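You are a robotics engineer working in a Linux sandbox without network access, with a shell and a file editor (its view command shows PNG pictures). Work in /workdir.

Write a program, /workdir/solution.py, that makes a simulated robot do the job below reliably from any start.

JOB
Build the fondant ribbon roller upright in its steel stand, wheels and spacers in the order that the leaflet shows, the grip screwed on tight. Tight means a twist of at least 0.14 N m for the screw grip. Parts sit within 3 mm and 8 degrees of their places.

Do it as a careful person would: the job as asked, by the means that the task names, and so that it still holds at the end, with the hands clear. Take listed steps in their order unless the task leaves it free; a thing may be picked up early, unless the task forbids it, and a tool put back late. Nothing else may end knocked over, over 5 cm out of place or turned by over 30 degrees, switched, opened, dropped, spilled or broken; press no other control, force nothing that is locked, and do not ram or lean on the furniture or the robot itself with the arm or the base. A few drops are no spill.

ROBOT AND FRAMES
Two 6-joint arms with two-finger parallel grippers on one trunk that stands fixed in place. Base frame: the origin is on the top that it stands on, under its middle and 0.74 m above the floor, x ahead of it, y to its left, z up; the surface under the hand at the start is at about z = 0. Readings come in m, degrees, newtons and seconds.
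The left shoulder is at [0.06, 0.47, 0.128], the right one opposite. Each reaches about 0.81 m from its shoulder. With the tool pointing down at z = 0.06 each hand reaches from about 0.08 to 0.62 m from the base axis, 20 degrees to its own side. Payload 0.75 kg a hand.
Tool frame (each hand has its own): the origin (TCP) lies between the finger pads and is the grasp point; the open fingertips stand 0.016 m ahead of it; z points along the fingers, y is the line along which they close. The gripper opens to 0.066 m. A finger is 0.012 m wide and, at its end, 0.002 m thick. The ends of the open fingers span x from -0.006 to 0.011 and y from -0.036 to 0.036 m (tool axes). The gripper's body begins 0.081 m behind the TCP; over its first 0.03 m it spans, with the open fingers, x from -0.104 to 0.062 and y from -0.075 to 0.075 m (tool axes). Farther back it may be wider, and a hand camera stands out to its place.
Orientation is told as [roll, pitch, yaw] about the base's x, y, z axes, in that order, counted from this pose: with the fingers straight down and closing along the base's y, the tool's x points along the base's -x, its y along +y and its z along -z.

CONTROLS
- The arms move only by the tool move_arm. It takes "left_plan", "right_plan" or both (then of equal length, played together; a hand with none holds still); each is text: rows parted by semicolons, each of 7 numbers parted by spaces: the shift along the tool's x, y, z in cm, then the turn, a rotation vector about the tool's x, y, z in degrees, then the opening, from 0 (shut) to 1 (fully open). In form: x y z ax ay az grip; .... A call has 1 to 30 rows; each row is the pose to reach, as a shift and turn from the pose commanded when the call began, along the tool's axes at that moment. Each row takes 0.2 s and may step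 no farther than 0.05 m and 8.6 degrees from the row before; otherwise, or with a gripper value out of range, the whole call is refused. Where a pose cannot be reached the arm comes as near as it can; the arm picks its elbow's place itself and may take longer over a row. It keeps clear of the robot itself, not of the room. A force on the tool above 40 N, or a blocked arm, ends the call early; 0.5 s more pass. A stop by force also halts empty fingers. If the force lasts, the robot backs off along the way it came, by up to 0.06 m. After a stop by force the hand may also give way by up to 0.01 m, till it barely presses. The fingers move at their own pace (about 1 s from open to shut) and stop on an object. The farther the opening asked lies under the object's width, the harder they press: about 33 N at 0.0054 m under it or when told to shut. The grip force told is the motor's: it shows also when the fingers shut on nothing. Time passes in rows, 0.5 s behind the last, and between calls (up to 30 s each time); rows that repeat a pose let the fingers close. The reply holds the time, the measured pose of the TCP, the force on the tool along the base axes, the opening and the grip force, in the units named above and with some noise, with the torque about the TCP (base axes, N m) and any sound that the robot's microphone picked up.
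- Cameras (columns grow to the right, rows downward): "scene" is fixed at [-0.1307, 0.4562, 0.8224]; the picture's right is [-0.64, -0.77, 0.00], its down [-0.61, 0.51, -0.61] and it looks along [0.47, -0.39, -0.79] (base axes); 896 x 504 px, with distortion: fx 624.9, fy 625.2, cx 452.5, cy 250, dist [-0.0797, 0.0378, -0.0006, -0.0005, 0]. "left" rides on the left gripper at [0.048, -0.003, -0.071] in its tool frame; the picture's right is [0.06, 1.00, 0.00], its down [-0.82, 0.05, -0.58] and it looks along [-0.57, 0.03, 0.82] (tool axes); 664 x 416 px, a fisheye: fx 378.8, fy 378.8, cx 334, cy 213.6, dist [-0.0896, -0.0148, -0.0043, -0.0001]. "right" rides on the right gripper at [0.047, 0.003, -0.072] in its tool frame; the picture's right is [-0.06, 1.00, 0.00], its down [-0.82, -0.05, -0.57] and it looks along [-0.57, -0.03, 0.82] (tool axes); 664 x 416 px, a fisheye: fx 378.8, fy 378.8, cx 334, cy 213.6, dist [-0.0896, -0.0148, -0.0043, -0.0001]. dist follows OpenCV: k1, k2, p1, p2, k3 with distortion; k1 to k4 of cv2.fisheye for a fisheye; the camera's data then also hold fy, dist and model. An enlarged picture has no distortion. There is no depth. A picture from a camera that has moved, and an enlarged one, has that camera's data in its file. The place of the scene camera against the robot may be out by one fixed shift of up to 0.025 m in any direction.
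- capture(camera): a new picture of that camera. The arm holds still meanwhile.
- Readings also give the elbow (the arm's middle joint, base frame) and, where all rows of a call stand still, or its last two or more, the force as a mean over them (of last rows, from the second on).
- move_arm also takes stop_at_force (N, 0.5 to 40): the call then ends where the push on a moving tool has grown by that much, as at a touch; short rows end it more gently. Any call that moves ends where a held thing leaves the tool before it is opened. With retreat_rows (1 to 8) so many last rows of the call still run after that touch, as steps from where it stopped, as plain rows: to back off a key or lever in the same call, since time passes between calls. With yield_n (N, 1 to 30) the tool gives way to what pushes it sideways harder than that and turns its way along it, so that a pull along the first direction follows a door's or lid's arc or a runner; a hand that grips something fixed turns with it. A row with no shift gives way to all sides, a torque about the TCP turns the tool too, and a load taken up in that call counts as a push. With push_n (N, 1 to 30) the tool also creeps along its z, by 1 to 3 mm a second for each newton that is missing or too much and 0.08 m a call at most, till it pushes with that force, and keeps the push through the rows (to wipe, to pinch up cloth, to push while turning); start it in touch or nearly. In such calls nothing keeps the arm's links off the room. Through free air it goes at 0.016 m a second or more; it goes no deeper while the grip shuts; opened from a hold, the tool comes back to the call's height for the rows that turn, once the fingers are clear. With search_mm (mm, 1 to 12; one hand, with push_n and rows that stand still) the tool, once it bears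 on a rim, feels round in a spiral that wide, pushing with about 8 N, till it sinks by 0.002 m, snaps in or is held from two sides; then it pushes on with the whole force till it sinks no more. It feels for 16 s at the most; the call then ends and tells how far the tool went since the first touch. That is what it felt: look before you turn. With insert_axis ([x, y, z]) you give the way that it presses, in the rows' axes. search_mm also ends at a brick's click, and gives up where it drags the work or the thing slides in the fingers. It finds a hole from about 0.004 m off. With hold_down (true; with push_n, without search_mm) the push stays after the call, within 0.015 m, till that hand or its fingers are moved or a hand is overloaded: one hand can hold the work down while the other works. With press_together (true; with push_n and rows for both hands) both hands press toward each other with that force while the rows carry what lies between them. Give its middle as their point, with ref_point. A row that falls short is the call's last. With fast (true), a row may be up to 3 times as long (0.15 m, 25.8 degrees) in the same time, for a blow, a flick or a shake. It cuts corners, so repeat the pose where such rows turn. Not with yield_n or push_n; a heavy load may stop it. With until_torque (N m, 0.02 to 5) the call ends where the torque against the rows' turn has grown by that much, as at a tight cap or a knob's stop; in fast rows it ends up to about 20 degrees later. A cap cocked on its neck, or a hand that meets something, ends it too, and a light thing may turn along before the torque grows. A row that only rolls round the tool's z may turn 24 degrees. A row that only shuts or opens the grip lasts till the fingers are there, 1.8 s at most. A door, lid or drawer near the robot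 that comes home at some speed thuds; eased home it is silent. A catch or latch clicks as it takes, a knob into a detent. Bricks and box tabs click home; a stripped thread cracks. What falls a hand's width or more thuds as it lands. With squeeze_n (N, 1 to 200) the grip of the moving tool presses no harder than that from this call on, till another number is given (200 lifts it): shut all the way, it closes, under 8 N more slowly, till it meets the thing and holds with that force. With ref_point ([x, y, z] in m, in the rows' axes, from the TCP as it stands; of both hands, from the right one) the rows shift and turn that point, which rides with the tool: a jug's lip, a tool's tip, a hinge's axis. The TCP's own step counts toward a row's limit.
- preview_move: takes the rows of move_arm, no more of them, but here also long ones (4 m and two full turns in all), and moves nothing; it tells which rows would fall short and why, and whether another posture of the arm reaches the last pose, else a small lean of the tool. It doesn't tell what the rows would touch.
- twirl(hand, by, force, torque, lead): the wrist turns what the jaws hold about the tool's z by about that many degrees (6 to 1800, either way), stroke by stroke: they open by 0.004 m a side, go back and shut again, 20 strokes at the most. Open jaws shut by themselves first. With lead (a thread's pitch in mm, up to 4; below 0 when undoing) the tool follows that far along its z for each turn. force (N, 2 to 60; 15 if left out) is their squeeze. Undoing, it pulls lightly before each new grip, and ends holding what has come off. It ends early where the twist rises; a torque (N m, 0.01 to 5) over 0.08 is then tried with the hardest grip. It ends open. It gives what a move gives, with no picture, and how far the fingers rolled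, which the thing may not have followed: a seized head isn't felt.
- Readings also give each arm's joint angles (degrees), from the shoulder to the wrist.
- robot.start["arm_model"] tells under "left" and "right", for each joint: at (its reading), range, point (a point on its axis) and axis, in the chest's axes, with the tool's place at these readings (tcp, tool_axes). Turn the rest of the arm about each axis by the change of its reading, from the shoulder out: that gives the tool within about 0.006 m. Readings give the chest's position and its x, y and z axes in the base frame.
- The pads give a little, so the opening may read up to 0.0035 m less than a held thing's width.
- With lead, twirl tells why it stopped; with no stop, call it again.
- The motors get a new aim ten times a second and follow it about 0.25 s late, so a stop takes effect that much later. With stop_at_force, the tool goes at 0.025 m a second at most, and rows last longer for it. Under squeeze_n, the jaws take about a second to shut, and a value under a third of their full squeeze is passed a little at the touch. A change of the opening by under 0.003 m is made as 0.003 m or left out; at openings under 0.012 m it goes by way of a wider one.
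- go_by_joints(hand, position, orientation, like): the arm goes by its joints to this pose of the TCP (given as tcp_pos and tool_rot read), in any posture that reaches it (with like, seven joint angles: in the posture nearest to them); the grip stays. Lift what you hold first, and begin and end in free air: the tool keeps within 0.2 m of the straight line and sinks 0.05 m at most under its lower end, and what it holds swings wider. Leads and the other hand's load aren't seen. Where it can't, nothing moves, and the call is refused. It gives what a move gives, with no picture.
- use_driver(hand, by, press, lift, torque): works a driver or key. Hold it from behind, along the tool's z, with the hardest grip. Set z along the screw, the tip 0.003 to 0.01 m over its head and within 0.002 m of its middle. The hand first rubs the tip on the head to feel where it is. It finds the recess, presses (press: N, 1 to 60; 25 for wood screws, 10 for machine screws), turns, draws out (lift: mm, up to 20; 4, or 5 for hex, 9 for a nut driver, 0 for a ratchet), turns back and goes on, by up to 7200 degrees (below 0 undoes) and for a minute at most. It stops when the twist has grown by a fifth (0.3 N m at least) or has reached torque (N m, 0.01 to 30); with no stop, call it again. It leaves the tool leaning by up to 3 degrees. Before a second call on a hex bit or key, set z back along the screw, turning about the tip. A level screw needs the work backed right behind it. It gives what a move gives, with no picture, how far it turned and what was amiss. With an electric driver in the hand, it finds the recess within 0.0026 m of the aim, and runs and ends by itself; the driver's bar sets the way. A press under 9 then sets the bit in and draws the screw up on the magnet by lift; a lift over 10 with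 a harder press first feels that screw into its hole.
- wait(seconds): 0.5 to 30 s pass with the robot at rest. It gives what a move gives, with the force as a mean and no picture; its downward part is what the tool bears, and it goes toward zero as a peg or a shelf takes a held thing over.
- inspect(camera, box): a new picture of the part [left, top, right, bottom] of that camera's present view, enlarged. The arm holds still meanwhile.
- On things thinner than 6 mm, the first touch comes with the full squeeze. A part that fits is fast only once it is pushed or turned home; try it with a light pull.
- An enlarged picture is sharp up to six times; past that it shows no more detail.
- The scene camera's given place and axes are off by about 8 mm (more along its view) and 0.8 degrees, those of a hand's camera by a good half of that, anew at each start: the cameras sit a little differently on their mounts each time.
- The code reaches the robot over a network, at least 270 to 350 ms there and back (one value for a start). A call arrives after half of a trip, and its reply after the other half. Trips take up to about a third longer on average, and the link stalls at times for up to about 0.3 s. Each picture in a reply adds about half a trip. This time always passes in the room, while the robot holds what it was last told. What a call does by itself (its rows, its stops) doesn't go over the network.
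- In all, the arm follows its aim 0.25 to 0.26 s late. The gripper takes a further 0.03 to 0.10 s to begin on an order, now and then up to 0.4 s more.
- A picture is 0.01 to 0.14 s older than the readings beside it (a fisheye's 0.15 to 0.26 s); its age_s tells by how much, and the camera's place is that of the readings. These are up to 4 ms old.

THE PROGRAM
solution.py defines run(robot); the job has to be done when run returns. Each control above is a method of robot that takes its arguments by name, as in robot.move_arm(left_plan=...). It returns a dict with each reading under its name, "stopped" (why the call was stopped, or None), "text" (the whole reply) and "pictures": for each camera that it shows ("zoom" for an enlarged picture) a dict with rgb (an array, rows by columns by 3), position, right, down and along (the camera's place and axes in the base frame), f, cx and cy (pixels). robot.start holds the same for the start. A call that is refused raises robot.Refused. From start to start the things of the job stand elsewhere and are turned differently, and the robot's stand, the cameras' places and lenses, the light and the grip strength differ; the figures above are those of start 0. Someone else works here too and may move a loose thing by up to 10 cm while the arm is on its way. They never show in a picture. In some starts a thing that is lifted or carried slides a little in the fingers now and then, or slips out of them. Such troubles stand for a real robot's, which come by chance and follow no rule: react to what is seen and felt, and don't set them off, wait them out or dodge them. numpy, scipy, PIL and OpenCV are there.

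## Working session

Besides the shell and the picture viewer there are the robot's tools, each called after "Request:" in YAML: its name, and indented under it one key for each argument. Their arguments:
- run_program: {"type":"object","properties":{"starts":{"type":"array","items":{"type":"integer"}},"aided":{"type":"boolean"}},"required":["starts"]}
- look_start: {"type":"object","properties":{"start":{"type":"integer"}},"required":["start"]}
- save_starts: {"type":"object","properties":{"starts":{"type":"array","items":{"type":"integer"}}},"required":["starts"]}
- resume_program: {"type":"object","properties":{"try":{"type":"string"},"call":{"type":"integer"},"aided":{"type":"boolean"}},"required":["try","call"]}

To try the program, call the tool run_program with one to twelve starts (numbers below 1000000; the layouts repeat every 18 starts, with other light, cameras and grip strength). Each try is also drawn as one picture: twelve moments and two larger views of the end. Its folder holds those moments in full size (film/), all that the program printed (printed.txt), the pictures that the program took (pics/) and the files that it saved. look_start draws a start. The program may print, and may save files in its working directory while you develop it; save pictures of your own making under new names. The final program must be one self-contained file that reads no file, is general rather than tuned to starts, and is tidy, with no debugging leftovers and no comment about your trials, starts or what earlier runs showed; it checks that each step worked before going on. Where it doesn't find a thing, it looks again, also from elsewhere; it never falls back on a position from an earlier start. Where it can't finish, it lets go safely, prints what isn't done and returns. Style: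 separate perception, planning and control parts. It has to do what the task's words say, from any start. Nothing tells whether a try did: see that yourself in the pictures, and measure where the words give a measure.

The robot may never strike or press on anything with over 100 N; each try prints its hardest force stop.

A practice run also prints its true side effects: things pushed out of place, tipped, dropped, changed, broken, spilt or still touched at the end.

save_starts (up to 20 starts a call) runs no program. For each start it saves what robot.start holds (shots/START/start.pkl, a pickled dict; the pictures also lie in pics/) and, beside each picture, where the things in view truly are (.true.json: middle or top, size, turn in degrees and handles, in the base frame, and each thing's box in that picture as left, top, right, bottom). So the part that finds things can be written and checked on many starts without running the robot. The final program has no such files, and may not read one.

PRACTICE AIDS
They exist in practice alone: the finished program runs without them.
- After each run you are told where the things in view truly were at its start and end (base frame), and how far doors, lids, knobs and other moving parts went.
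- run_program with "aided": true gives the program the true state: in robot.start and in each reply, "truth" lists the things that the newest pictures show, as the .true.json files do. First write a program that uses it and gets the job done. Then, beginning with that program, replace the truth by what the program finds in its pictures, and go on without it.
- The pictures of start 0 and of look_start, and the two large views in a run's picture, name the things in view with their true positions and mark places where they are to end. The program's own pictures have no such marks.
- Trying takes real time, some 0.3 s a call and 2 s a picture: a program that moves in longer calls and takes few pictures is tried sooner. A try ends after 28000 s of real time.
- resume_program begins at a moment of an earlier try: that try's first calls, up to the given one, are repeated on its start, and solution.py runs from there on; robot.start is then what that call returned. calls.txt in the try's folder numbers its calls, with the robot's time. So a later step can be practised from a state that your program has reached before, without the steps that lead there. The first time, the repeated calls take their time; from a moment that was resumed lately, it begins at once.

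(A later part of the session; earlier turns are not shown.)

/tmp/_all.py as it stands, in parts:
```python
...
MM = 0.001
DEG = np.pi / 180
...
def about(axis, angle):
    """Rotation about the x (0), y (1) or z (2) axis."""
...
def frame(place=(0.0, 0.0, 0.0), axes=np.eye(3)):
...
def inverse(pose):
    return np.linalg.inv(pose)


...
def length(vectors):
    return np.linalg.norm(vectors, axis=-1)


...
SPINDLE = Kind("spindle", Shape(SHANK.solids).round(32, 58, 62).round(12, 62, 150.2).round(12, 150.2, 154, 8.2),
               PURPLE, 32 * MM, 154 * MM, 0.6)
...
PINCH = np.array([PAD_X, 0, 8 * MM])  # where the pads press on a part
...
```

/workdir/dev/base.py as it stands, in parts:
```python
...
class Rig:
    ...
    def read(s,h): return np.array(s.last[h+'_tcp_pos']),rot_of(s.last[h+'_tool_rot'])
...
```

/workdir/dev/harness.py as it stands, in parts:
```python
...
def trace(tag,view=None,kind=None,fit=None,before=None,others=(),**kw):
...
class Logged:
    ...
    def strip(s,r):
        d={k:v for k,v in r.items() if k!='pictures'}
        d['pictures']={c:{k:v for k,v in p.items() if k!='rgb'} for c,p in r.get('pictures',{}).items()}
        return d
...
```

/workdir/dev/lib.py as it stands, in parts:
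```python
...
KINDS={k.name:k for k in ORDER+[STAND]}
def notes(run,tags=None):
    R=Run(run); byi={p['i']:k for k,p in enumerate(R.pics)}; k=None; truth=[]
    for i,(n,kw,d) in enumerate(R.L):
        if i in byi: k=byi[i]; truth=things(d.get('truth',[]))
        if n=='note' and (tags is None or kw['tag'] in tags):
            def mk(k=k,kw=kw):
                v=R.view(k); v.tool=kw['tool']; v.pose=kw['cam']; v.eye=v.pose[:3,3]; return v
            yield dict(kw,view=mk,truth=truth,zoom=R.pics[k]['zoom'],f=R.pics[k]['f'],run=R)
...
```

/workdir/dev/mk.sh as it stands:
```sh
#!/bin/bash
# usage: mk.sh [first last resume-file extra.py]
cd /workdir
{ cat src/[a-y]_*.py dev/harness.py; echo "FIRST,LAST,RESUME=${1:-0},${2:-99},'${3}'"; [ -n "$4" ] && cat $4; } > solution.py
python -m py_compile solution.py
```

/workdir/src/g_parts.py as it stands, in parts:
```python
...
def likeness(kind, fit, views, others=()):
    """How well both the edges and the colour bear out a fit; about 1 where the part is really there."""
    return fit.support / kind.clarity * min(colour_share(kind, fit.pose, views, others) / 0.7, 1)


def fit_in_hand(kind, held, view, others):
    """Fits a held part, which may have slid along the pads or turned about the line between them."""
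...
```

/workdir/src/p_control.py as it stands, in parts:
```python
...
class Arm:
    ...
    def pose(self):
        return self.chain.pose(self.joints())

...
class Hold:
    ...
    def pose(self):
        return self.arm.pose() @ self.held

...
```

```bash
cd /workdir; cat > dev/t50.py <<'EOF'
exec(open('/workdir/dev/lib.py').read())
rng=np.random.default_rng(1); res={}
for run in ['012_start58','012_start60','012_start66','012_start71'][int(sys.argv[1])::2]:
    N=list(notes(run,['hand']))
    for n in N:
        kind=KINDS[n['kind']]
        if n['pose'][2,3]<.165 and kind is not SPINDLE: continue
        if rng.random()<.4: continue
        v=n['view'](); good=inverse(v.tool)@n['pose']
        x,z,t=rng.uniform(-7,7),rng.uniform(-9,4),rng.uniform(-15,15)
        held=frame(PINCH+[x*MM,0,z*MM],about(1,t*DEG))@frame(-PINCH)@good
        f=fit_in_hand(kind,held,v,[])
        e=length(f.pose[:3,3]-n['pose'][:3,3])/MM; a=np.arccos(np.clip(f.pose[:3,2]@n['pose'][:3,2],-1,1))/DEG
        res.setdefault(kind.name,[]).append(f'{e:.1f}/{a:.0f}' if e<1.5 and a<6 else f'**{e:.1f}/{a:.0f} lk{likeness(kind,f,[v]):.2f}vs{n["lk"]:.2f}({x:.0f},{z:.0f},{t:.0f})**')
for k,v in res.items(): print(k,*v)
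EOF
export OMP_NUM_THREADS=1 OPENBLAS_NUM_THREADS=1; python dev/t50.py 0 > /tmp/a0 & python dev/t50.py 1 > /tmp/a1; wait; cat /tmp/a0 /tmp/a1;  python dev/t18.py 0 > /tmp/a0 & python dev/t18.py 1 > /tmp/a1; wait; cat /tmp/a0 /tmp/a1
```

```text
spindle 0.2/0 **3.0/2 lk0.78vs1.01(5,-4,1)** 0.6/1 0.6/0
washer **1.7/3 lk0.72vs0.78(1,-5,9)** 1.5/2 0.5/1 0.3/1 1.4/3
edge wheel 0.2/0 0.4/1 0.2/0 0.4/1 0.7/1
narrow spacer **2.4/6 lk0.67vs0.74(-3,-3,14)** **1.8/13 lk0.65vs0.61(0,1,-11)** **1.2/11 lk0.71vs0.69(3,1,-9)** 0.0/0
stitch wheel 0.3/0 1.2/2 1.3/2 0.1/0
medium spacer 0.2/0 0.2/0 0.7/1 1.1/1
wide spacer 0.1/0 0.1/0 0.3/0
wavy wheel 0.2/1 0.3/0
screw grip **4.3/8 lk0.54vs0.64(6,2,12)** 0.2/0 0.2/0
spindle 0.2/0 **2.8/2 lk0.81vs1.03(5,-4,1)** 1.3/1
washer **1.8/3 lk0.67vs0.71(1,-5,9)** **1.4/29 lk0.71vs0.70(6,2,12)** 0.8/1 **4.2/5 lk0.54vs0.56(4,-5,8)** 1.0/1
edge wheel 0.1/0 0.4/0 1.0/1 0.6/1
narrow spacer 1.3/3 0.3/0 **2.1/12 lk0.70vs0.84(3,1,-9)** 0.2/1 0.0/0
stitch wheel 0.2/0 0.9/1 0.4/1 0.0/0
medium spacer 0.2/0 0.0/0 0.7/1 0.6/0
wide spacer 0.0/0 0.1/0 0.3/0
wavy wheel 0.4/1 0.3/0 0.1/0
screw grip 0.1/0 0.2/1 0.1/0
007_start27 13 [0.3  0.12] L0°[7,28]|L0°[7,28]|L0°[4,28]|L0°[4,28]|L0°[7,28]|L0°[7,28]|L0°[7,28]|L0°[7,20]|L0°[7,28]|L10°[4,28]|L0°[4,28]|L0°[7,28]|L35°[4,20]→(0.16,0.12,up) L0°[4,28] 25s
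008_start19 13 [0.34 0.07] L0°[7,28]|L0°[7,28]|L0°[4,28]|L30°[7,28]|L0°[7,28]|L10°[4,28]|L0°[7,28]|L30°[7,28]|L0°[4,28]|R20°[7,28]|L0°[7,28]|R20°[7,28]|L17°[4,28]→(0.08,0.24,lie) L43°[4,20]→(0.20,0.06,up) L0°[4,28] 32s
008_start22 13 [0.35 0.12] L0°[4,28]|L0°[7,28]|L0°[7,28]|L0°[7,28]|L0°[7,28]|L0°[7,28]|L0°[7,28]|L0°[7,28]|L0°[4,28]|L10°[4,28]|L0°[7,28]|L0°[7,28]|L25°[4,10]→(0.16,0.12,up) L0°[4,28] 23s
008_start24 13 [0.29 0.12] R42°[2,20]→(0.16,0.12,up) L0°[7,28]|L0°[4,28]|L0°[4,28]|L0°[7,20]|L0°[7,28]|L0°[7,28]|L0°[7,28]|L0°[7,28]|L0°[4,28]|L10°[4,28]|L0°[4,28]|L10°[4,20]|L16°[4,14]→(0.08,0.20,lie) L51°[4,20]→(0.12,0.22,up) L0°[4,28] 34s
008_start29 13 [ 0.35 -0.13] R0°[7,28]|R0°[7,28]|R0°[7,28]|R0°[7,28]|R10°[7,28]|R0°[4,20]|R30°[7,28]|R0°[7,28]|R0°[4,28]|R0°[7,28]|R20°[4,28]|R0°[7,28]|R38°[2,28]→(0.16,-0.14,up) R0°[4,28] 23s
008_start31 13 [ 0.3  -0.03] L0°[7,28]→(0.20,-0.04,up) R0°[7,28]|R0°[7,28]|L10°[4,28]|R0°[4,20]|L10°[7,28]|R0°[7,28]|L10°[7,28]|R0°[7,20]|L10°[7,28]|R0°[7,28]|L10°[4,28]|R0°[7,28]|R43°[0,20]→(0.12,-0.18,up) R0°[4,28] 26s
008_start45 13 [0.3  0.12] L0°[7,28]|L0°[7,28]|L0°[4,28]|L10°[7,28]|L0°[7,28]|L0°[7,28]|L0°[7,28]|L0°[7,20]|L0°[4,28]|L10°[7,28]|L0°[7,28]|L0°[7,28]|L51°[4,14]→(0.12,0.22,up) L0°[4,28] 20s
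008_start18 13 [0.3  0.07] L0°[7,28]|L0°[7,28]|L0°[4,28]|R20°[4,28]|L0°[7,28]|L0°[7,28]|L0°[7,28]|R20°[7,28]|L0°[4,28]|R20°[7,28]|L0°[4,28]|L10°[7,20]|R17°[4,10]→(0.12,-0.18,lie) R43°[4,20]→(0.20,0.04,up) L0°[4,20] 29s
008_start21 13 [0.34 0.07] L0°[7,28]|L0°[7,28]|L0°[4,28]|L10°[7,28]|L0°[7,28]|L0°[7,28]|L0°[7,28]|L10°[7,28]|L0°[4,28]|L20°[7,28]|L0°[4,28]|L0°[4,28]|R22°[2,20]→(0.04,-0.20,lie) R43°[4,20]→(0.12,0.16,up) L0°[4,28] 31s
008_start23 13 [0.35 0.07] L0°[7,28]|R30°[7,28]|L0°[4,28]|L20°[4,28]|L0°[7,28]|L0°[7,28]|L0°[7,28]|L20°[7,28]|L0°[4,28]|L20°[4,28]|L0°[7,28]|L0°[7,28]|L27°[0,20]→(0.20,0.06,up) L0°[4,28] 23s
008_start26 13 [0.3  0.02] L28°[2,28]→(0.12,0.30,up) L0°[7,28]|L30°[7,28]|L0°[7,20]|R10°[7,28]|L0°[7,28]|R10°[7,28]|L0°[7,28]|R10°[7,28]|L0°[7,28]|R10°[4,28]|L0°[4,28]|L10°[7,28]|R3°[4,28]→(0.08,-0.24,lie) R36°[4,28]→(0.44,0.08,up) L0°[4,20] 33s
008_start30 13 [ 0.29 -0.03] R20°[4,28]→(0.06,-0.20,up) R0°[7,28]|R0°[4,28]|R0°[7,28]|R0°[7,28]|L10°[7,28]|R0°[7,20]|L10°[7,28]|R0°[7,28]|L10°[4,20]|R0°[7,28]|L10°[4,28]|R0°[7,28]|R4°[4,14]→(0.06,-0.28,lie) R36°[4,28]→(0.06,-0.20,up) R0°[4,28] 32s
008_start33 13 [0.3  0.02] L0°[7,28]|R30°[7,28]|L0°[4,28]|R10°[7,28]|L0°[7,28]|R10°[7,28]|L0°[7,28]|R10°[7,28]|L0°[4,28]|R10°[7,28]|L0°[7,28]|R10°[7,28]|R3°[4,20]→(0.08,-0.20,lie) R43°[4,20]→(0.06,0.20,up) L0°[4,28] 25s
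```

```bash
cd /workdir; bash dev/mk.sh; tail -3 solution.py
```

```text
        job.reach_stage(k); checkpoint(job,str(k))
    job.withdraw(); print('DONE')
FIRST,LAST,RESUME=0,99,''
```

Request:
run_program:
  starts: [72,74,75,77,78,80,81,84,85,88]
  aided: true

```text
start 72: the program ran to its end; ended at 1032 s after 420 calls; force stops 0; side effects: none; picture: runs/015_start72/film.png
truly, at the start (base frame, m): roller spindle middle [0.469, 0.339, 0.077], turned 161.0 degrees; washer middle [0.307, -0.057, 0.022], turned -87.0 degrees; edge wheel middle [0.245, 0.167, 0.023], turned -74.0 degrees; narrow spacer middle [0.179, -0.126, 0.023], turned -87.0 degrees; stitch wheel middle [0.135, 0.223, 0.023], turned -74.0 degrees; medium spacer middle [0.241, -0.061, 0.025], turned -87.0 degrees; stitch wheel middle [0.308, 0.273, 0.023], turned -74.0 degrees; narrow spacer middle [0.245, -0.122, 0.023], turned -87.0 degrees; edge wheel middle [0.158, 0.142, 0.023], turned -74.0 degrees; wide spacer middle [0.311, -0.119, 0.03], turned -87.0 degrees; wavy wheel middle [0.221, 0.248, 0.023], turned -74.0 degrees; washer middle [0.176, -0.064, 0.022], turned -87.0 degrees; screw grip middle [0.306, -0.006, 0.015], turned -103.0 degrees; centre rod middle [0.246, -0.209, 0.099], turned 90.0 degrees; spacer peg board middle [0.279, -0.089, 0.015], turned -87.0 degrees; short dowel straw middle [0.2, -0.209, 0.049], turned 90.0 degrees
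truly, at the end (base frame, m): roller spindle middle [0.298, 0.07, 0.085], turned 177.0 degrees; edge wheel middle [0.298, 0.07, 0.077], turned -123.0 degrees; stitch wheel middle [0.298, 0.07, 0.088], turned -62.0 degrees; medium spacer middle [0.298, 0.07, 0.096], turned -146.0 degrees; stitch wheel middle [0.298, 0.07, 0.103], turned -93.0 degrees; narrow spacer middle [0.298, 0.07, 0.082], turned -98.0 degrees; edge wheel middle [0.298, 0.07, 0.114], turned -47.0 degrees; wide spacer middle [0.298, 0.07, 0.127], turned 169.0 degrees; wavy wheel middle [0.298, 0.07, 0.139], turned -47.0 degrees; washer middle [0.298, 0.07, 0.144], turned -60.0 degrees; screw grip middle [0.298, 0.07, 0.172], turned -6.0 degrees; pinstriped tier middle [0.308, -0.54, 0.054], turned -90.0 degrees; long dowel straw middle [0.246, -0.347, 0.067], turned 90.0 degrees; long dowel straw middle [0.2, -0.347, 0.067], turned 90.0 degrees; screw ring middle [0.253, 0.437, 0.013], turned 90.0 degrees; screw ring middle [0.323, 0.437, 0.013], turned 90.0 degrees
The screw grip took a twist of 0.22 N m.
DONE
cpu 149 t 1032.3

start 74: the program ran to its end; ended at 1001 s after 409 calls; force stops 0; side effects: none; picture: runs/015_start74/film.png
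truly, at the start (base frame, m): roller spindle middle [0.196, 0.143, 0.077], turned -33.0 degrees; washer middle [0.371, -0.027, 0.022], turned -93.0 degrees; edge wheel middle [0.382, 0.192, 0.023], turned -86.0 degrees; narrow spacer middle [0.236, -0.081, 0.023], turned -93.0 degrees; stitch wheel middle [0.287, 0.269, 0.023], turned -86.0 degrees; medium spacer middle [0.306, -0.023, 0.025], turned -93.0 degrees; stitch wheel middle [0.466, 0.282, 0.023], turned -86.0 degrees; narrow spacer middle [0.302, -0.085, 0.023], turned -93.0 degrees; edge wheel middle [0.293, 0.185, 0.023], turned -86.0 degrees; wide spacer middle [0.368, -0.089, 0.03], turned -93.0 degrees; wavy wheel middle [0.377, 0.275, 0.023], turned -86.0 degrees; washer middle [0.24, -0.019, 0.022], turned -93.0 degrees; screw grip middle [0.447, 0.034, 0.015], turned 124.0 degrees; centre rod middle [0.296, -0.209, 0.099], turned 90.0 degrees; spacer peg board middle [0.34, -0.056, 0.015], turned -93.0 degrees; short dowel straw middle [0.25, -0.209, 0.049], turned 90.0 degrees
truly, at the end (base frame, m): roller spindle middle [0.348, 0.07, 0.085], turned -2.0 degrees; washer middle [0.348, 0.07, 0.144], turned -130.0 degrees; edge wheel middle [0.348, 0.07, 0.114], turned -89.0 degrees; narrow spacer middle [0.348, 0.07, 0.082], turned -68.0 degrees; stitch wheel middle [0.348, 0.07, 0.088], turned -104.0 degrees; medium spacer middle [0.348, 0.07, 0.096], turned -82.0 degrees; stitch wheel middle [0.348, 0.07, 0.103], turned -104.0 degrees; narrow spacer middle [0.348, 0.07, 0.109], turned -59.0 degrees; edge wheel middle [0.348, 0.07, 0.077], turned -119.0 degrees; wide spacer middle [0.348, 0.07, 0.127], turned -96.0 degrees; wavy wheel middle [0.348, 0.07, 0.139], turned -118.0 degrees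; screw grip middle [0.348, 0.07, 0.172], turned 0.0 degrees; pinstriped tier middle [0.358, -0.54, 0.054], turned -90.0 degrees; long dowel straw middle [0.25, -0.347, 0.067], turned 90.0 degrees; long dowel straw middle [0.296, -0.347, 0.067], turned 90.0 degrees; screw ring middle [0.233, 0.437, 0.013], turned 90.0 degrees
Step 12: the washer has caught on the spindle.
The screw grip took a twist of 0.21 N m.
DONE
cpu 135 t 1001.0

start 75: the program ran to its end; ended at 1070 s after 452 calls; force stops 0; side effects: none; picture: runs/015_start75/film.png
truly, at the start (base frame, m): roller spindle middle [0.185, 0.041, 0.077], turned 27.0 degrees; washer middle [0.265, -0.05, 0.022], turned -90.0 degrees; edge wheel middle [0.367, 0.182, 0.023], turned -77.0 degrees; narrow spacer middle [0.133, -0.112, 0.023], turned -90.0 degrees; stitch wheel middle [0.26, 0.243, 0.023], turned -77.0 degrees; medium spacer middle [0.199, -0.05, 0.025], turned -90.0 degrees; stitch wheel middle [0.435, 0.285, 0.023], turned -77.0 degrees; narrow spacer middle [0.199, -0.112, 0.023], turned -90.0 degrees; edge wheel middle [0.279, 0.162, 0.023], turned -77.0 degrees; wide spacer middle [0.265, -0.112, 0.03], turned -90.0 degrees; wavy wheel middle [0.347, 0.264, 0.023], turned -77.0 degrees; washer middle [0.133, -0.05, 0.022], turned -90.0 degrees; screw grip middle [0.338, -0.161, 0.019], turned -42.0 degrees; centre rod middle [0.296, -0.209, 0.099], turned 90.0 degrees; long dowel straw middle [0.296, -0.255, 0.067], turned 90.0 degrees; short dowel straw middle [0.25, -0.209, 0.049], turned 90.0 degrees
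truly, at the end (base frame, m): roller spindle middle [0.348, 0.07, 0.085], turned 88.0 degrees; edge wheel middle [0.348, 0.07, 0.114], turned 130.0 degrees; narrow spacer middle [0.348, 0.07, 0.109], turned -60.0 degrees; stitch wheel middle [0.348, 0.07, 0.088], turned -98.0 degrees; medium spacer middle [0.348, 0.07, 0.096], turned -62.0 degrees; stitch wheel middle [0.348, 0.07, 0.103], turned -109.0 degrees; narrow spacer middle [0.348, 0.07, 0.082], turned -69.0 degrees; edge wheel middle [0.348, 0.07, 0.077], turned -51.0 degrees; wide spacer middle [0.348, 0.07, 0.127], turned -73.0 degrees; wavy wheel middle [0.348, 0.07, 0.139], turned -109.0 degrees; washer middle [0.348, 0.07, 0.144], turned -88.0 degrees; screw grip middle [0.348, 0.07, 0.172], turned -125.0 degrees; pinstriped tier middle [0.358, -0.54, 0.054], turned -90.0 degrees; long dowel straw middle [0.25, -0.347, 0.067], turned 90.0 degrees; long dowel straw middle [0.296, -0.347, 0.067], turned 90.0 degrees; screw ring middle [0.233, 0.437, 0.013], turned 90.0 degrees
Step 6: the medium spacer has caught on the spindle.
The screw grip took a twist of 0.24 N m.
DONE
cpu 187 t 1069.9

start 77: the program ran to its end; ended at 933 s after 388 calls; force stops 0; side effects: none; picture: runs/015_start77/film.png
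truly, at the start (base frame, m): roller spindle middle [0.172, 0.276, 0.077], turned -5.0 degrees; washer middle [0.321, -0.021, 0.022], turned -74.0 degrees; edge wheel middle [0.357, 0.179, 0.023], turned -90.0 degrees; narrow spacer middle [0.21, -0.116, 0.023], turned -74.0 degrees; stitch wheel middle [0.266, 0.263, 0.023], turned -90.0 degrees; medium spacer middle [0.257, -0.039, 0.025], turned -74.0 degrees; stitch wheel middle [0.446, 0.264, 0.023], turned -90.0 degrees; narrow spacer middle [0.274, -0.098, 0.023], turned -74.0 degrees; edge wheel middle [0.267, 0.179, 0.023], turned -90.0 degrees; wide spacer middle [0.337, -0.08, 0.03], turned -74.0 degrees; wavy wheel middle [0.356, 0.263, 0.023], turned -90.0 degrees; washer middle [0.194, -0.056, 0.022], turned -74.0 degrees; screw grip middle [0.305, 0.093, 0.015], turned 157.0 degrees; centre rod middle [0.296, -0.209, 0.099], turned 90.0 degrees; spacer peg board middle [0.3, -0.059, 0.015], turned -74.0 degrees; nozzle cover middle [0.373, 0.367, 0.021], turned 90.0 degrees
truly, at the end (base frame, m): roller spindle middle [0.348, 0.07, 0.085], turned -2.0 degrees; edge wheel middle [0.348, 0.07, 0.077], turned -108.0 degrees; narrow spacer middle [0.348, 0.07, 0.109], turned -56.0 degrees; stitch wheel middle [0.348, 0.07, 0.103], turned -107.0 degrees; medium spacer middle [0.348, 0.07, 0.096], turned -49.0 degrees; stitch wheel middle [0.348, 0.07, 0.088], turned -125.0 degrees; narrow spacer middle [0.348, 0.07, 0.082], turned -47.0 degrees; edge wheel middle [0.348, 0.069, 0.114], turned -153.0 degrees; wide spacer middle [0.348, 0.07, 0.127], turned -75.0 degrees; wavy wheel middle [0.348, 0.07, 0.139], turned -153.0 degrees; washer middle [0.348, 0.07, 0.144], turned -45.0 degrees; screw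 grip middle [0.348, 0.07, 0.172], turned -175.0 degrees; pinstriped tier middle [0.358, -0.54, 0.054], turned -90.0 degrees; long dowel straw middle [0.25, -0.347, 0.067], turned 90.0 degrees; long dowel straw middle [0.296, -0.347, 0.067], turned 90.0 degrees; screw ring middle [0.233, 0.437, 0.013], turned 90.0 degrees
The screw grip took a twist of 0.22 N m.
DONE
cpu 135 t 932.7

start 78: the program ran to its end; ended at 1018 s after 418 calls; force stops 0; side effects: none; picture: runs/015_start78/film.png
truly, at the start (base frame, m): roller spindle middle [0.433, 0.098, 0.016], turned -174.0 degrees; washer middle [0.243, -0.008, 0.022], turned -85.0 degrees; edge wheel middle [0.316, 0.247, 0.023], turned -89.0 degrees; narrow spacer middle [0.117, -0.082, 0.023], turned -85.0 degrees; stitch wheel middle [0.224, 0.329, 0.023], turned -89.0 degrees; medium spacer middle [0.177, -0.014, 0.025], turned -85.0 degrees; stitch wheel middle [0.404, 0.333, 0.023], turned -89.0 degrees; narrow spacer middle [0.183, -0.076, 0.023], turned -85.0 degrees; edge wheel middle [0.226, 0.245, 0.023], turned -89.0 degrees; wide spacer middle [0.248, -0.07, 0.03], turned -85.0 degrees; wavy wheel middle [0.314, 0.331, 0.023], turned -89.0 degrees; washer middle [0.111, -0.02, 0.022], turned -85.0 degrees; screw grip middle [0.359, 0.141, 0.015], turned 137.0 degrees; pinstriped tier middle [0.308, -0.49, 0.054], turned -90.0 degrees; wheel peg board middle [0.315, 0.289, 0.018], turned -89.0 degrees; cake leaflet middle [0.582, -0.32, 0.133], turned -90.0 degrees
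truly, at the end (base frame, m): roller spindle middle [0.298, 0.12, 0.085], turned 177.0 degrees; edge wheel middle [0.298, 0.12, 0.077], turned -107.0 degrees; stitch wheel middle [0.298, 0.12, 0.088], turned -106.0 degrees; stitch wheel middle [0.298, 0.12, 0.103], turned -107.0 degrees; edge wheel middle [0.298, 0.12, 0.114], turned -145.0 degrees; wavy wheel middle [0.298, 0.12, 0.139], turned -63.0 degrees; washer middle [0.298, 0.12, 0.144], turned -179.0 degrees; screw grip middle [0.298, 0.12, 0.172], turned -63.0 degrees; pinstriped tier middle [0.308, -0.49, 0.054], turned -90.0 degrees; screw ring middle [0.253, 0.487, 0.013], turned 90.0 degrees; nozzle cover middle [0.253, 0.417, 0.021], turned 90.0 degrees; screw ring middle [0.323, 0.487, 0.013], turned 90.0 degrees; nozzle cover middle [0.323, 0.417, 0.021], turned 90.0 degrees; screw ring middle [0.183, 0.487, 0.013], turned 90.0 degrees; nozzle cover middle [0.183, 0.417, 0.021], turned 90.0 degrees; long dowel straw middle [0.246, -0.297, 0.067], turned 90.0 degrees
The screw grip took a twist of 0.21 N m.
DONE
cpu 145 t 1017.7

start 80: the program ran to its end; ended at 1169 s after 455 calls; force stops 0; side effects: none; picture: runs/015_start80/film.png
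truly, at the start (base frame, m): roller spindle middle [-0.037, 0.19, 0.018], turned -30.0 degrees; washer middle [0.259, -0.08, 0.022], turned -79.0 degrees; edge wheel middle [0.237, 0.127, 0.023], turned -91.0 degrees; narrow spacer middle [0.142, -0.167, 0.023], turned -79.0 degrees; stitch wheel middle [0.148, 0.212, 0.023], turned -91.0 degrees; medium spacer middle [0.194, -0.093, 0.025], turned -79.0 degrees; stitch wheel middle [0.328, 0.211, 0.023], turned -91.0 degrees; narrow spacer middle [0.206, -0.154, 0.023], turned -79.0 degrees; edge wheel middle [0.147, 0.128, 0.023], turned -91.0 degrees; wide spacer middle [0.271, -0.141, 0.03], turned -79.0 degrees; wavy wheel middle [0.238, 0.211, 0.023], turned -91.0 degrees; washer middle [0.129, -0.106, 0.022], turned -79.0 degrees; screw grip middle [0.385, -0.186, 0.015], turned -113.0 degrees; centre rod middle [0.246, -0.259, 0.099], turned 90.0 degrees; long dowel straw middle [0.246, -0.305, 0.067], turned 90.0 degrees; short dowel straw middle [0.2, -0.259, 0.049], turned 90.0 degrees
truly, at the end (base frame, m): roller spindle middle [0.298, 0.02, 0.085], turned -92.0 degrees; edge wheel middle [0.298, 0.02, 0.077], turned -51.0 degrees; stitch wheel middle [0.298, 0.02, 0.103], turned -81.0 degrees; medium spacer middle [0.298, 0.021, 0.096], turned -54.0 degrees; stitch wheel middle [0.298, 0.021, 0.088], turned -110.0 degrees; narrow spacer middle [0.298, 0.021, 0.082], turned -115.0 degrees; edge wheel middle [0.298, 0.021, 0.114], turned -81.0 degrees; wavy wheel middle [0.298, 0.021, 0.139], turned -66.0 degrees; washer middle [0.298, 0.02, 0.144], turned -112.0 degrees; screw grip middle [0.298, 0.02, 0.172], turned -17.0 degrees; long dowel straw middle [0.246, -0.397, 0.067], turned 90.0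 degrees; long dowel straw middle [0.2, -0.397, 0.067], turned 90.0 degrees; pinstriped tier middle [0.308, -0.59, 0.054], turned -90.0 degrees; long dowel straw middle [0.246, -0.351, 0.067], turned 90.0 degrees; bottle holder middle [0.298, 0.565, 0.015], turned -90.0 degrees; short dowel straw middle [0.2, -0.351, 0.049], turned 90.0 degrees
The screw grip took a twist of 0.23 N m.
DONE
cpu 165 t 1168.8

start 81: the program ran to its end; ended at 972 s after 400 calls; force stops 0; side effects: none; picture: runs/015_start81/film.png
truly, at the start (base frame, m): roller spindle middle [0.365, 0.149, 0.077], turned -97.0 degrees; washer middle [0.291, 0.012, 0.022], turned -79.0 degrees; edge wheel middle [0.303, 0.259, 0.023], turned -89.0 degrees; narrow spacer middle [0.174, -0.075, 0.023], turned -79.0 degrees; stitch wheel middle [0.212, 0.342, 0.023], turned -89.0 degrees; medium spacer middle [0.227, -0.001, 0.025], turned -79.0 degrees; stitch wheel middle [0.392, 0.344, 0.023], turned -89.0 degrees; narrow spacer middle [0.239, -0.062, 0.023], turned -79.0 degrees; edge wheel middle [0.213, 0.258, 0.023], turned -89.0 degrees; wide spacer middle [0.304, -0.049, 0.03], turned -79.0 degrees; wavy wheel middle [0.302, 0.343, 0.023], turned -89.0 degrees; washer middle [0.162, -0.014, 0.022], turned -79.0 degrees; screw grip middle [0.123, 0.11, 0.015], turned -129.0 degrees; pinstriped tier middle [0.308, -0.49, 0.054], turned -90.0 degrees; nozzle cover middle [0.323, 0.417, 0.021], turned 90.0 degrees; wheel peg board middle [0.302, 0.301, 0.018], turned -89.0 degrees
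truly, at the end (base frame, m): roller spindle middle [0.298, 0.12, 0.085], turned -93.0 degrees; washer middle [0.298, 0.12, 0.072], turned -71.0 degrees; edge wheel middle [0.298, 0.12, 0.077], turned -103.0 degrees; stitch wheel middle [0.298, 0.12, 0.103], turned -105.0 degrees; stitch wheel middle [0.298, 0.12, 0.088], turned -106.0 degrees; edge wheel middle [0.298, 0.12, 0.114], turned -152.0 degrees; wide spacer middle [0.298, 0.12, 0.127], turned -127.0 degrees; wavy wheel middle [0.298, 0.12, 0.139], turned -62.0 degrees; washer middle [0.298, 0.12, 0.144], turned -50.0 degrees; screw grip middle [0.298, 0.12, 0.172], turned 171.0 degrees; pinstriped tier middle [0.308, -0.49, 0.054], turned -90.0 degrees; screw ring middle [0.253, 0.487, 0.013], turned 90.0 degrees; nozzle cover middle [0.253, 0.417, 0.021], turned 90.0 degrees; screw ring middle [0.183, 0.487, 0.013], turned 90.0 degrees; screw ring middle [0.323, 0.487, 0.013], turned 90.0 degrees; nozzle cover middle [0.183, 0.417, 0.021], turned 90.0 degrees
The screw grip took a twist of 0.24 N m.
DONE
cpu 149 t 971.4

start 84: the program ran to its end; ended at 1124 s after 448 calls; force stops 0; side effects: none; picture: runs/015_start84/film.png
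truly, at the start (base frame, m): roller spindle middle [0.428, 0.024, 0.087], turned -158.0 degrees; washer middle [0.291, -0.124, 0.022], turned -116.0 degrees; edge wheel middle [0.304, 0.061, 0.023], turned -96.0 degrees; narrow spacer middle [0.146, -0.121, 0.023], turned -116.0 degrees; stitch wheel middle [0.223, 0.154, 0.023], turned -96.0 degrees; medium spacer middle [0.232, -0.095, 0.025], turned -116.0 degrees; stitch wheel middle [0.402, 0.135, 0.023], turned -96.0 degrees; narrow spacer middle [0.205, -0.15, 0.023], turned -116.0 degrees; edge wheel middle [0.214, 0.07, 0.023], turned -96.0 degrees; wide spacer middle [0.264, -0.18, 0.03], turned -116.0 degrees; wavy wheel middle [0.312, 0.144, 0.023], turned -96.0 degrees; washer middle [0.173, -0.065, 0.022], turned -116.0 degrees; screw grip middle [0.432, -0.085, 0.015], turned -155.0 degrees; centre rod middle [0.246, -0.309, 0.099], turned 90.0 degrees; wheel peg board middle [0.308, 0.103, 0.018], turned -96.0 degrees; long dowel straw middle [0.246, -0.355, 0.067], turned 90.0 degrees
truly, at the end (base frame, m): roller spindle middle [0.298, -0.03, 0.085], turned 177.0 degrees; edge wheel middle [0.298, -0.03, 0.114], turned -115.0 degrees; stitch wheel middle [0.298, -0.03, 0.088], turned -104.0 degrees; medium spacer middle [0.298, -0.03, 0.096], turned 118.0 degrees; stitch wheel middle [0.298, -0.03, 0.103], turned -116.0 degrees; edge wheel middle [0.297, -0.03, 0.077], turned -121.0 degrees; wide spacer middle [0.298, -0.03, 0.127], turned -61.0 degrees; wavy wheel middle [0.298, -0.03, 0.139], turned -70.0 degrees; washer middle [0.298, -0.03, 0.144], turned -137.0 degrees; screw grip middle [0.298, -0.03, 0.172], turned 53.0 degrees; long dowel straw middle [0.246, -0.447, 0.067],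 turned 90.0 degrees; long dowel straw middle [0.2, -0.447, 0.067], turned 90.0 degrees; long dowel straw middle [0.246, -0.401, 0.067], turned 90.0 degrees; long dowel straw middle [0.246, -0.355, 0.067], turned 90.0 degrees; short dowel straw middle [0.2, -0.401, 0.049], turned 90.0 degrees; centre rod middle [0.246, -0.309, 0.099], turned 90.0 degrees
The screw grip took a twist of 0.24 N m.
DONE
cpu 164 t 1123.9

start 85: the program ran to its end; ended at 1109 s after 437 calls; force stops 0; side effects: none; picture: runs/015_start85/film.png
truly, at the start (base frame, m): roller spindle middle [0.433, 0.104, 0.087], turned 11.0 degrees; washer middle [0.336, -0.156, 0.022], turned -87.0 degrees; edge wheel middle [0.306, 0.091, 0.023], turned -96.0 degrees; narrow spacer middle [0.207, -0.224, 0.023], turned -87.0 degrees; stitch wheel middle [0.225, 0.183, 0.023], turned -96.0 degrees; medium spacer middle [0.27, -0.16, 0.025], turned -87.0 degrees; stitch wheel middle [0.404, 0.166, 0.023], turned -96.0 degrees; narrow spacer middle [0.273, -0.221, 0.023], turned -87.0 degrees; edge wheel middle [0.217, 0.1, 0.023], turned -96.0 degrees; wide spacer middle [0.339, -0.218, 0.03], turned -87.0 degrees; wavy wheel middle [0.314, 0.175, 0.023], turned -96.0 degrees; washer middle [0.204, -0.163, 0.022], turned -87.0 degrees; screw grip middle [0.135, -0.252, 0.015], turned 164.0 degrees; wheel peg board middle [0.31, 0.133, 0.018], turned -96.0 degrees; centre rod middle [0.246, -0.309, 0.099], turned 90.0 degrees; roller leaflet middle [0.577, -0.028, 0.133], turned -91.0 degrees
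truly, at the end (base frame, m): roller spindle middle [0.298, -0.03, 0.085], turned -3.0 degrees; edge wheel middle [0.298, -0.03, 0.077], turned -98.0 degrees; stitch wheel middle [0.298, -0.03, 0.103], turned -100.0 degrees; medium spacer middle [0.298, -0.03, 0.096], turned -28.0 degrees; stitch wheel middle [0.298, -0.03, 0.088], turned -115.0 degrees; edge wheel middle [0.298, -0.03, 0.114], turned -161.0 degrees; wide spacer middle [0.298, -0.03, 0.127], turned -28.0 degrees; wavy wheel middle [0.298, -0.03, 0.139], turned -115.0 degrees; washer middle [0.298, -0.03, 0.144], turned -122.0 degrees; screw grip middle [0.298, -0.03, 0.172], turned 174.0 degrees; long dowel straw middle [0.246, -0.447, 0.067], turned 90.0 degrees; long dowel straw middle [0.2, -0.447, 0.067], turned 90.0 degrees; long dowel straw middle [0.246, -0.401, 0.067], turned 90.0 degrees; long dowel straw middle [0.246, -0.355, 0.067], turned 90.0 degrees; short dowel straw middle [0.2, -0.401, 0.049], turned 90.0 degrees; centre rod middle [0.246, -0.309, 0.099], turned 90.0 degrees
The screw grip took a twist of 0.22 N m.
DONE
cpu 149 t 1108.6

start 88: the program ran to its end; ended at 1026 s after 431 calls; force stops 0; side effects: none; picture: runs/015_start88/film.png
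truly, at the start (base frame, m): roller spindle middle [0.507, 0.141, 0.077], turned 1.0 degrees; washer middle [0.344, -0.039, 0.022], turned -93.0 degrees; edge wheel middle [0.358, 0.188, 0.023], turned -90.0 degrees; narrow spacer middle [0.209, -0.095, 0.023], turned -93.0 degrees; stitch wheel middle [0.268, 0.272, 0.023], turned -90.0 degrees; medium spacer middle [0.278, -0.036, 0.025], turned -93.0 degrees; stitch wheel middle [0.448, 0.272, 0.023], turned -90.0 degrees; narrow spacer middle [0.275, -0.098, 0.023], turned -93.0 degrees; edge wheel middle [0.268, 0.188, 0.023], turned -90.0 degrees; wide spacer middle [0.341, -0.101, 0.03], turned -93.0 degrees; wavy wheel middle [0.358, 0.272, 0.023], turned -90.0 degrees; washer middle [0.212, -0.033, 0.022], turned -93.0 degrees; screw grip middle [0.449, 0.097, 0.015], turned 136.0 degrees; centre rod middle [0.296, -0.209, 0.099], turned 90.0 degrees; spacer peg board middle [0.312, -0.069, 0.015], turned -93.0 degrees; short dowel straw middle [0.25, -0.209, 0.049], turned 90.0 degrees
truly, at the end (base frame, m): roller spindle middle [0.348, 0.07, 0.085], turned 178.0 degrees; edge wheel middle [0.348, 0.07, 0.077], turned -108.0 degrees; narrow spacer middle [0.348, 0.07, 0.109], turned -56.0 degrees; stitch wheel middle [0.348, 0.07, 0.103], turned -107.0 degrees; medium spacer middle [0.348, 0.07, 0.096], turned -46.0 degrees; stitch wheel middle [0.348, 0.07, 0.088], turned -123.0 degrees; narrow spacer middle [0.348, 0.07, 0.082], turned -83.0 degrees; edge wheel middle [0.348, 0.07, 0.114], turned -63.0 degrees; wide spacer middle [0.348, 0.07, 0.127], turned -82.0 degrees; wavy wheel middle [0.348, 0.07, 0.139], turned -62.0 degrees; washer middle [0.348, 0.07, 0.144], turned -71.0 degrees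; screw grip middle [0.348, 0.07, 0.172], turned 154.0 degrees; pinstriped tier middle [0.358, -0.54, 0.054], turned -90.0 degrees; long dowel straw middle [0.25, -0.347, 0.067], turned 90.0 degrees; long dowel straw middle [0.296, -0.347, 0.067], turned 90.0 degrees; screw ring middle [0.233, 0.437, 0.013], turned 90.0 degrees
The screw grip took a twist of 0.22 N m.
DONE
cpu 152 t 1026.0
```

```bash
cd /workdir; ls runs | tail -12; grep -B7 -A12 '!!' runs/015_start74/trace.txt | cut -c1-170; echo; grep -B7 -A12 '!!' runs/015_start75/trace.txt | cut -c1-170; echo; for r in runs/015_*; do echo $r $(grep -h " set " $r/trace.txt | tail -1) strokes $(grep -c " stroke " $r/trace.txt) tighten $(grep " tighten " $r/trace.txt | sed 's/.*twist=\([-0-9.]*\).*/\1/' | tr '\n' ' '); done; grep -h "sound\|heard" runs/015_*/trace.txt | cut -c1-200 | sort | uniq -c | sort -rn | head
```

```text
013_start62
014_start62
015_start72
015_start74
015_start75
015_start77
015_start78
015_start80
015_start81
015_start84
015_start85
015_start88
 shut  miss=[ 0.3 -0.1 -1.7] gap=0.0324
 hand #71 c284 washer lk 0.80 sup 0.60/60 moved [ 0.2 -0.4  0.1] [0.1 0.1 0.1] 
 tip #72 c284  lk 0.51 sup 0.51/36 moved [ 0.9 -0.2  0. ] [0. 0. 0.] drop=13.0
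 hand #73 c286 washer lk 0.90 sup 0.67/59 moved [ 0. -0. -0.] [-0.2 -0.  -0.1] 
 over  miss=[ 0.1 -0.6  0.6] turn=[-0.  0. -0.]
 hand #74 c290 washer lk 0.87 sup 0.65/59 moved [ 0.  -0.   0.1] [-0. -0. -0.] 
 in  off=[ 1.2 -0.3  0.6] tilt=0.2725
!! the washer has caught on the spindle @['mount', 'onto_rod', 'check_below']
== trouble call 290 t=618
 hand #75 c293 washer lk 0.80 sup 0.60/59 moved [ 0.1  0.1 -0.1] [ 0. -0.  0.] 
 tip #76 c293  lk 0.58 sup 0.58/36 moved [ 0.8 -0.2  0. ] [0. 0. 0.] drop=13.0
 hand #77 c295 washer lk 0.90 sup 0.67/59 moved [-0.  0. -0.] [-0.1 -0.  -0. ] 
 over  miss=[0.2 0.4 2. ] turn=[ 0.9  0.1 -0.1]
 hand #78 c301 washer lk 0.88 sup 0.66/47 moved [ 0.1  0.  -0. ] [-0.1 -0.1 -0.1] 
 in  off=[ 0.8 -0.4 -2.6] tilt=0.8185
 low  miss=0.8734
 built #79 c305 washer lk 1.11 sup 0.83/51 moved [ 0.4 -0.7 -0.3] [ 0.  0. -0.] 
== 12 call 305 t=640
 take #80 c308 screw  lk 0.89 sup 0.49/119 moved [-1.3 -0.2 -0.2] [ 0.6 -0.9 -0.5] arm=left tilt=4.3877 rest=True
 shut  miss=[ 0.1 -0.7  1.2] gap=0.0261

 shut  miss=[-0.3 -0.6 -0.6] gap=0.0266
 hand #35 c171 medium lk 0.90 sup 0.67/58 moved [-0.5  0.8 -0.3] [ 0.1 -0.1  0. ] 
 tip #36 c171  lk 0.18 sup 0.18/47 moved [-0.9 -0.7  0. ] [0. 0. 0.] drop=7.0
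 hand #37 c173 medium lk 0.91 sup 0.68/58 moved [ 0.  0. -0.] [ 0.1 -0.2  0. ] 
 over  miss=[ 1.3 -2.3  1.7] turn=[-1.  -0.4  0.2]
 hand #38 c179 medium lk 0.93 sup 0.70/58 moved [-0.1 -0.   0.1] [ 0.9  0.6 -0. ] 
 in  off=[ 2.6 -3.3  2.8] tilt=1.2505
!! the medium spacer has caught on the spindle @['mount', 'onto_rod', 'check_below']
== trouble call 179 t=402
 hand #39 c182 medium lk 0.86 sup 0.64/58 moved [-0.   0.1  0.1] [ 0.1  0.1 -0. ] 
 tip #40 c182  lk 0.34 sup 0.34/47 moved [ 1.3 -0.4  0. ] [0. 0. 0.] drop=11.0
 hand #41 c184 medium lk 0.87 sup 0.66/58 moved [ 0.  -0.1 -0.2] [-0.2 -0.2  0. ] 
 over  miss=[-0.4 -0.4 -2.6] turn=[-0.4  0.6  0.5]
 hand #42 c190 medium lk 0.87 sup 0.66/51 moved [-0.1  0.1  0.2] [ 0.6  0.1 -0. ] 
 in  off=[ 3.3 -3.  -9. ] tilt=0.5491
 low  miss=0.4557
 built #43 c194 medium lk 0.95 sup 0.73/47 moved [ 0.7 -0.5 -0.8] [ 0.  0. -0.] 
== 6 call 194 t=426
 take #44 c196 stitch lk 0.77 sup 0.32/195 moved [-0.   0.4  0. ] [0. 0. 0.] arm=left tilt=0.0 rest=False
 shut  miss=[ 0.3 -0.7 -2.1] gap=0.0462

runs/015_start72 set miss=[-1.1 -1.9 -0.2] strokes 11 tighten -0.07 0.2 0.22
runs/015_start74 set miss=[ 0.8 1.6 -1.4] strokes 11 tighten 0.16 0.21
runs/015_start75 set miss=[ 1.8 0.3 -0.8] strokes 11 tighten -0.02 0.18 0.2 0.24
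runs/015_start77 set miss=[ 1.6 0.7 -1.8] strokes 11 tighten -0.04 0.17 0.22
runs/015_start78 set miss=[ 0.7 -0.8 -2.4] strokes 11 tighten -0.03 0.13 0.17 0.21
runs/015_start80 set miss=[ 1.6 -0.8 0.1] strokes 11 tighten 0.07 0.12 0.2 0.2 0.23
runs/015_start81 set miss=[ 2.7 -0.4 -1.1] strokes 11 tighten 0.11 0.24
runs/015_start84 set miss=[-1.8 -1.3 -1.3] strokes 11 tighten 0.05 0.24
runs/015_start85 set miss=[ 0.7 -2. -2. ] strokes 11 tighten 0.15 0.18 0.22
runs/015_start88 set miss=[ 0.5 -0.3 -1.2] strokes 11 tighten 0.11 0.11 0.18 0.22
```

```bash
cd /workdir; cat dev/t42.py; export OMP_NUM_THREADS=1 OPENBLAS_NUM_THREADS=1; python - <<'EOF'
import glob,re,numpy as np
np.set_printoptions(linewidth=200,suppress=True,precision=2)
T={}
for f in sorted(glob.glob('/workdir/runs/015_*/trace.txt')):
    for l in open(f):
        m=re.match(r' (\w+) #\d+ c\d+ (.*?) ?lk ([\d.]+)',l)
        if m: T.setdefault((m[1],m[2].strip()),[]).append(float(m[3]))
for k,v in sorted(T.items()): print(k,len(v),np.sort(v)[:5],np.median(v))
I=[]
for f in sorted(glob.glob('/workdir/runs/015_*/trace.txt')):
    for l in open(f):
        m=re.match(r' in +off=\[(.*?)\] tilt=([\d.]+)',l)
        if m: I.append([*map(float,m[1].split()),float(m[2])])
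I=np.array(I); print(len(I),'z',np.sort(I[:,2])[::-1][:12],'lat',np.sort(np.hypot(I[:,0],I[:,1]))[::-1][:10],'tilt',np.sort(I[:,3])[::-1][:10])
EOF
```

```text
exec(open('/workdir/dev/lib.py').read())
import re
out=[]
for run in sorted(glob.glob('/workdir/runs/%s_*'%sys.argv[1])):
    try: L=[e for e in pickle.load(open(run+'/log.pkl','rb'))[1:] if e[0]!='note']
    except Exception: continue
    lines=open(run+'/trace.txt').read().split('\n'); tip=None
    for i,l in enumerate(lines):
        if l.startswith(' tip'): tip=l
        if l.startswith(' over') and tip:
            miss=np.array(re.search(r'miss=\[(.*?)\]',l).group(1).split(),float)
            h=[x for x in lines[:i] if x.startswith(' hand')][-1]; c=int(re.search(r' c(\d+) ',h).group(1)); nm=h.split(' lk')[0].split(' ',4)[4]
            k=c
            while k<len(L) and L[k][0]=='move_arm' and len((L[k][1].get('left_plan') or L[k][1].get('right_plan')).split(';'))<=5 and len(L[k][1])==1: k+=1
            T=things(L[k-1][2].get('truth',[])); sp=[t for t in T if t['name']=='roller spindle']; tr=sorted([t for t in T if t['name'].startswith(nm)],key=lambda t:-t['centre'][2])
            if sp and tr:
                off=(np.array(tr[0]['centre'])-sp[0]['centre'])[:2]*1000; e=off-miss[:2]
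                out.append((length(off),length(e),length(miss[:2]),miss[2]))
                if length(off)>2.1 or length(e)>2: print(run[-2:],c,nm,'true',off,'believed',miss,'tilt',sp[0]['tilt'],tip[:70])
            tip=None
out=np.array(out); print(len(out)); print(np.percentile(np.abs(out),[50,80,90,97,100],axis=0))
('built', 'edge w') 20 [0.42 0.53 0.55 0.59 0.66] 0.705
('built', 'medium') 10 [0.9  0.92 0.93 0.95 0.95] 0.96
('built', 'narrow') 20 [0.85 0.86 0.88 0.88 0.91] 0.965
('built', 'screw') 10 [0.62 0.65 0.72 0.74 0.77] 0.775
('built', 'spindl') 10 [0.68 0.7  0.73 0.75 0.76] 0.7949999999999999
('built', 'stitch') 20 [0.53 0.67 0.68 0.69 0.71] 0.805
('built', 'washer') 20 [0.63 0.82 0.85 0.86 0.89] 0.95
('built', 'wavy w') 10 [1.   1.   1.03 1.04 1.06] 1.07
('built', 'wide s') 10 [0.89 0.9  0.93 0.93 0.94] 0.94
('hand', 'edge w') 60 [0.57 0.66 0.68 0.69 0.7 ] 0.88
('hand', 'medium') 33 [0.73 0.74 0.77 0.79 0.8 ] 0.85
('hand', 'narrow') 60 [0.64 0.64 0.64 0.65 0.66] 0.83
('hand', 'screw') 36 [0.53 0.59 0.6  0.63 0.7 ] 0.79
('hand', 'spindl') 44 [0.65 0.72 0.83 0.87 0.89] 0.98
('hand', 'stitch') 60 [0.66 0.67 0.68 0.73 0.74] 0.81
('hand', 'washer') 63 [0.46 0.52 0.54 0.54 0.54] 0.73
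('hand', 'wavy w') 30 [0.76 0.77 0.78 0.8  0.81] 0.885
('hand', 'wide s') 30 [0.73 0.76 0.78 0.79 0.79] 0.96
('shank', '') 20 [0.48 0.49 0.52 0.54 0.55] 0.61
('stand', 'stand') 10 [0.55 0.6  0.63 0.64 0.69] 0.72
('take', 'edge w') 20 [0.61 0.63 0.65 0.66 0.7 ] 0.82
('take', 'medium') 10 [0.68 0.74 0.75 0.79 0.83] 0.83
('take', 'narrow') 20 [0.78 0.87 0.87 0.88 0.91] 0.98
('take', 'screw') 26 [0.48 0.53 0.63 0.68 0.76] 0.895
('take', 'spindl') 14 [0.5  0.59 0.62 0.72 0.72] 0.8200000000000001
('take', 'stitch') 20 [0.46 0.51 0.58 0.59 0.62] 0.785
('take', 'washer') 20 [0.79 0.86 0.87 0.91 0.92] 0.995
('take', 'wavy w') 10 [0.58 0.66 0.82 0.83 0.84] 0.85
('take', 'wide s') 10 [0.68 0.72 0.75 0.76 0.76] 0.7949999999999999
('tip', '') 122 [0.1  0.12 0.14 0.14 0.18] 0.43
132 z [ 2.8  0.6 -1.2 -2.1 -2.6 -2.7 -2.8 -3.2 -3.3 -3.7 -3.8 -4.1] lat [4.46 4.22 4.2  3.96 3.8  3.64 3.61 3.51 3.48 3.45] tilt [4.89 3.07 3.04 1.94 1.74 1.71 1.53 1.5  1.31 1.29]
```

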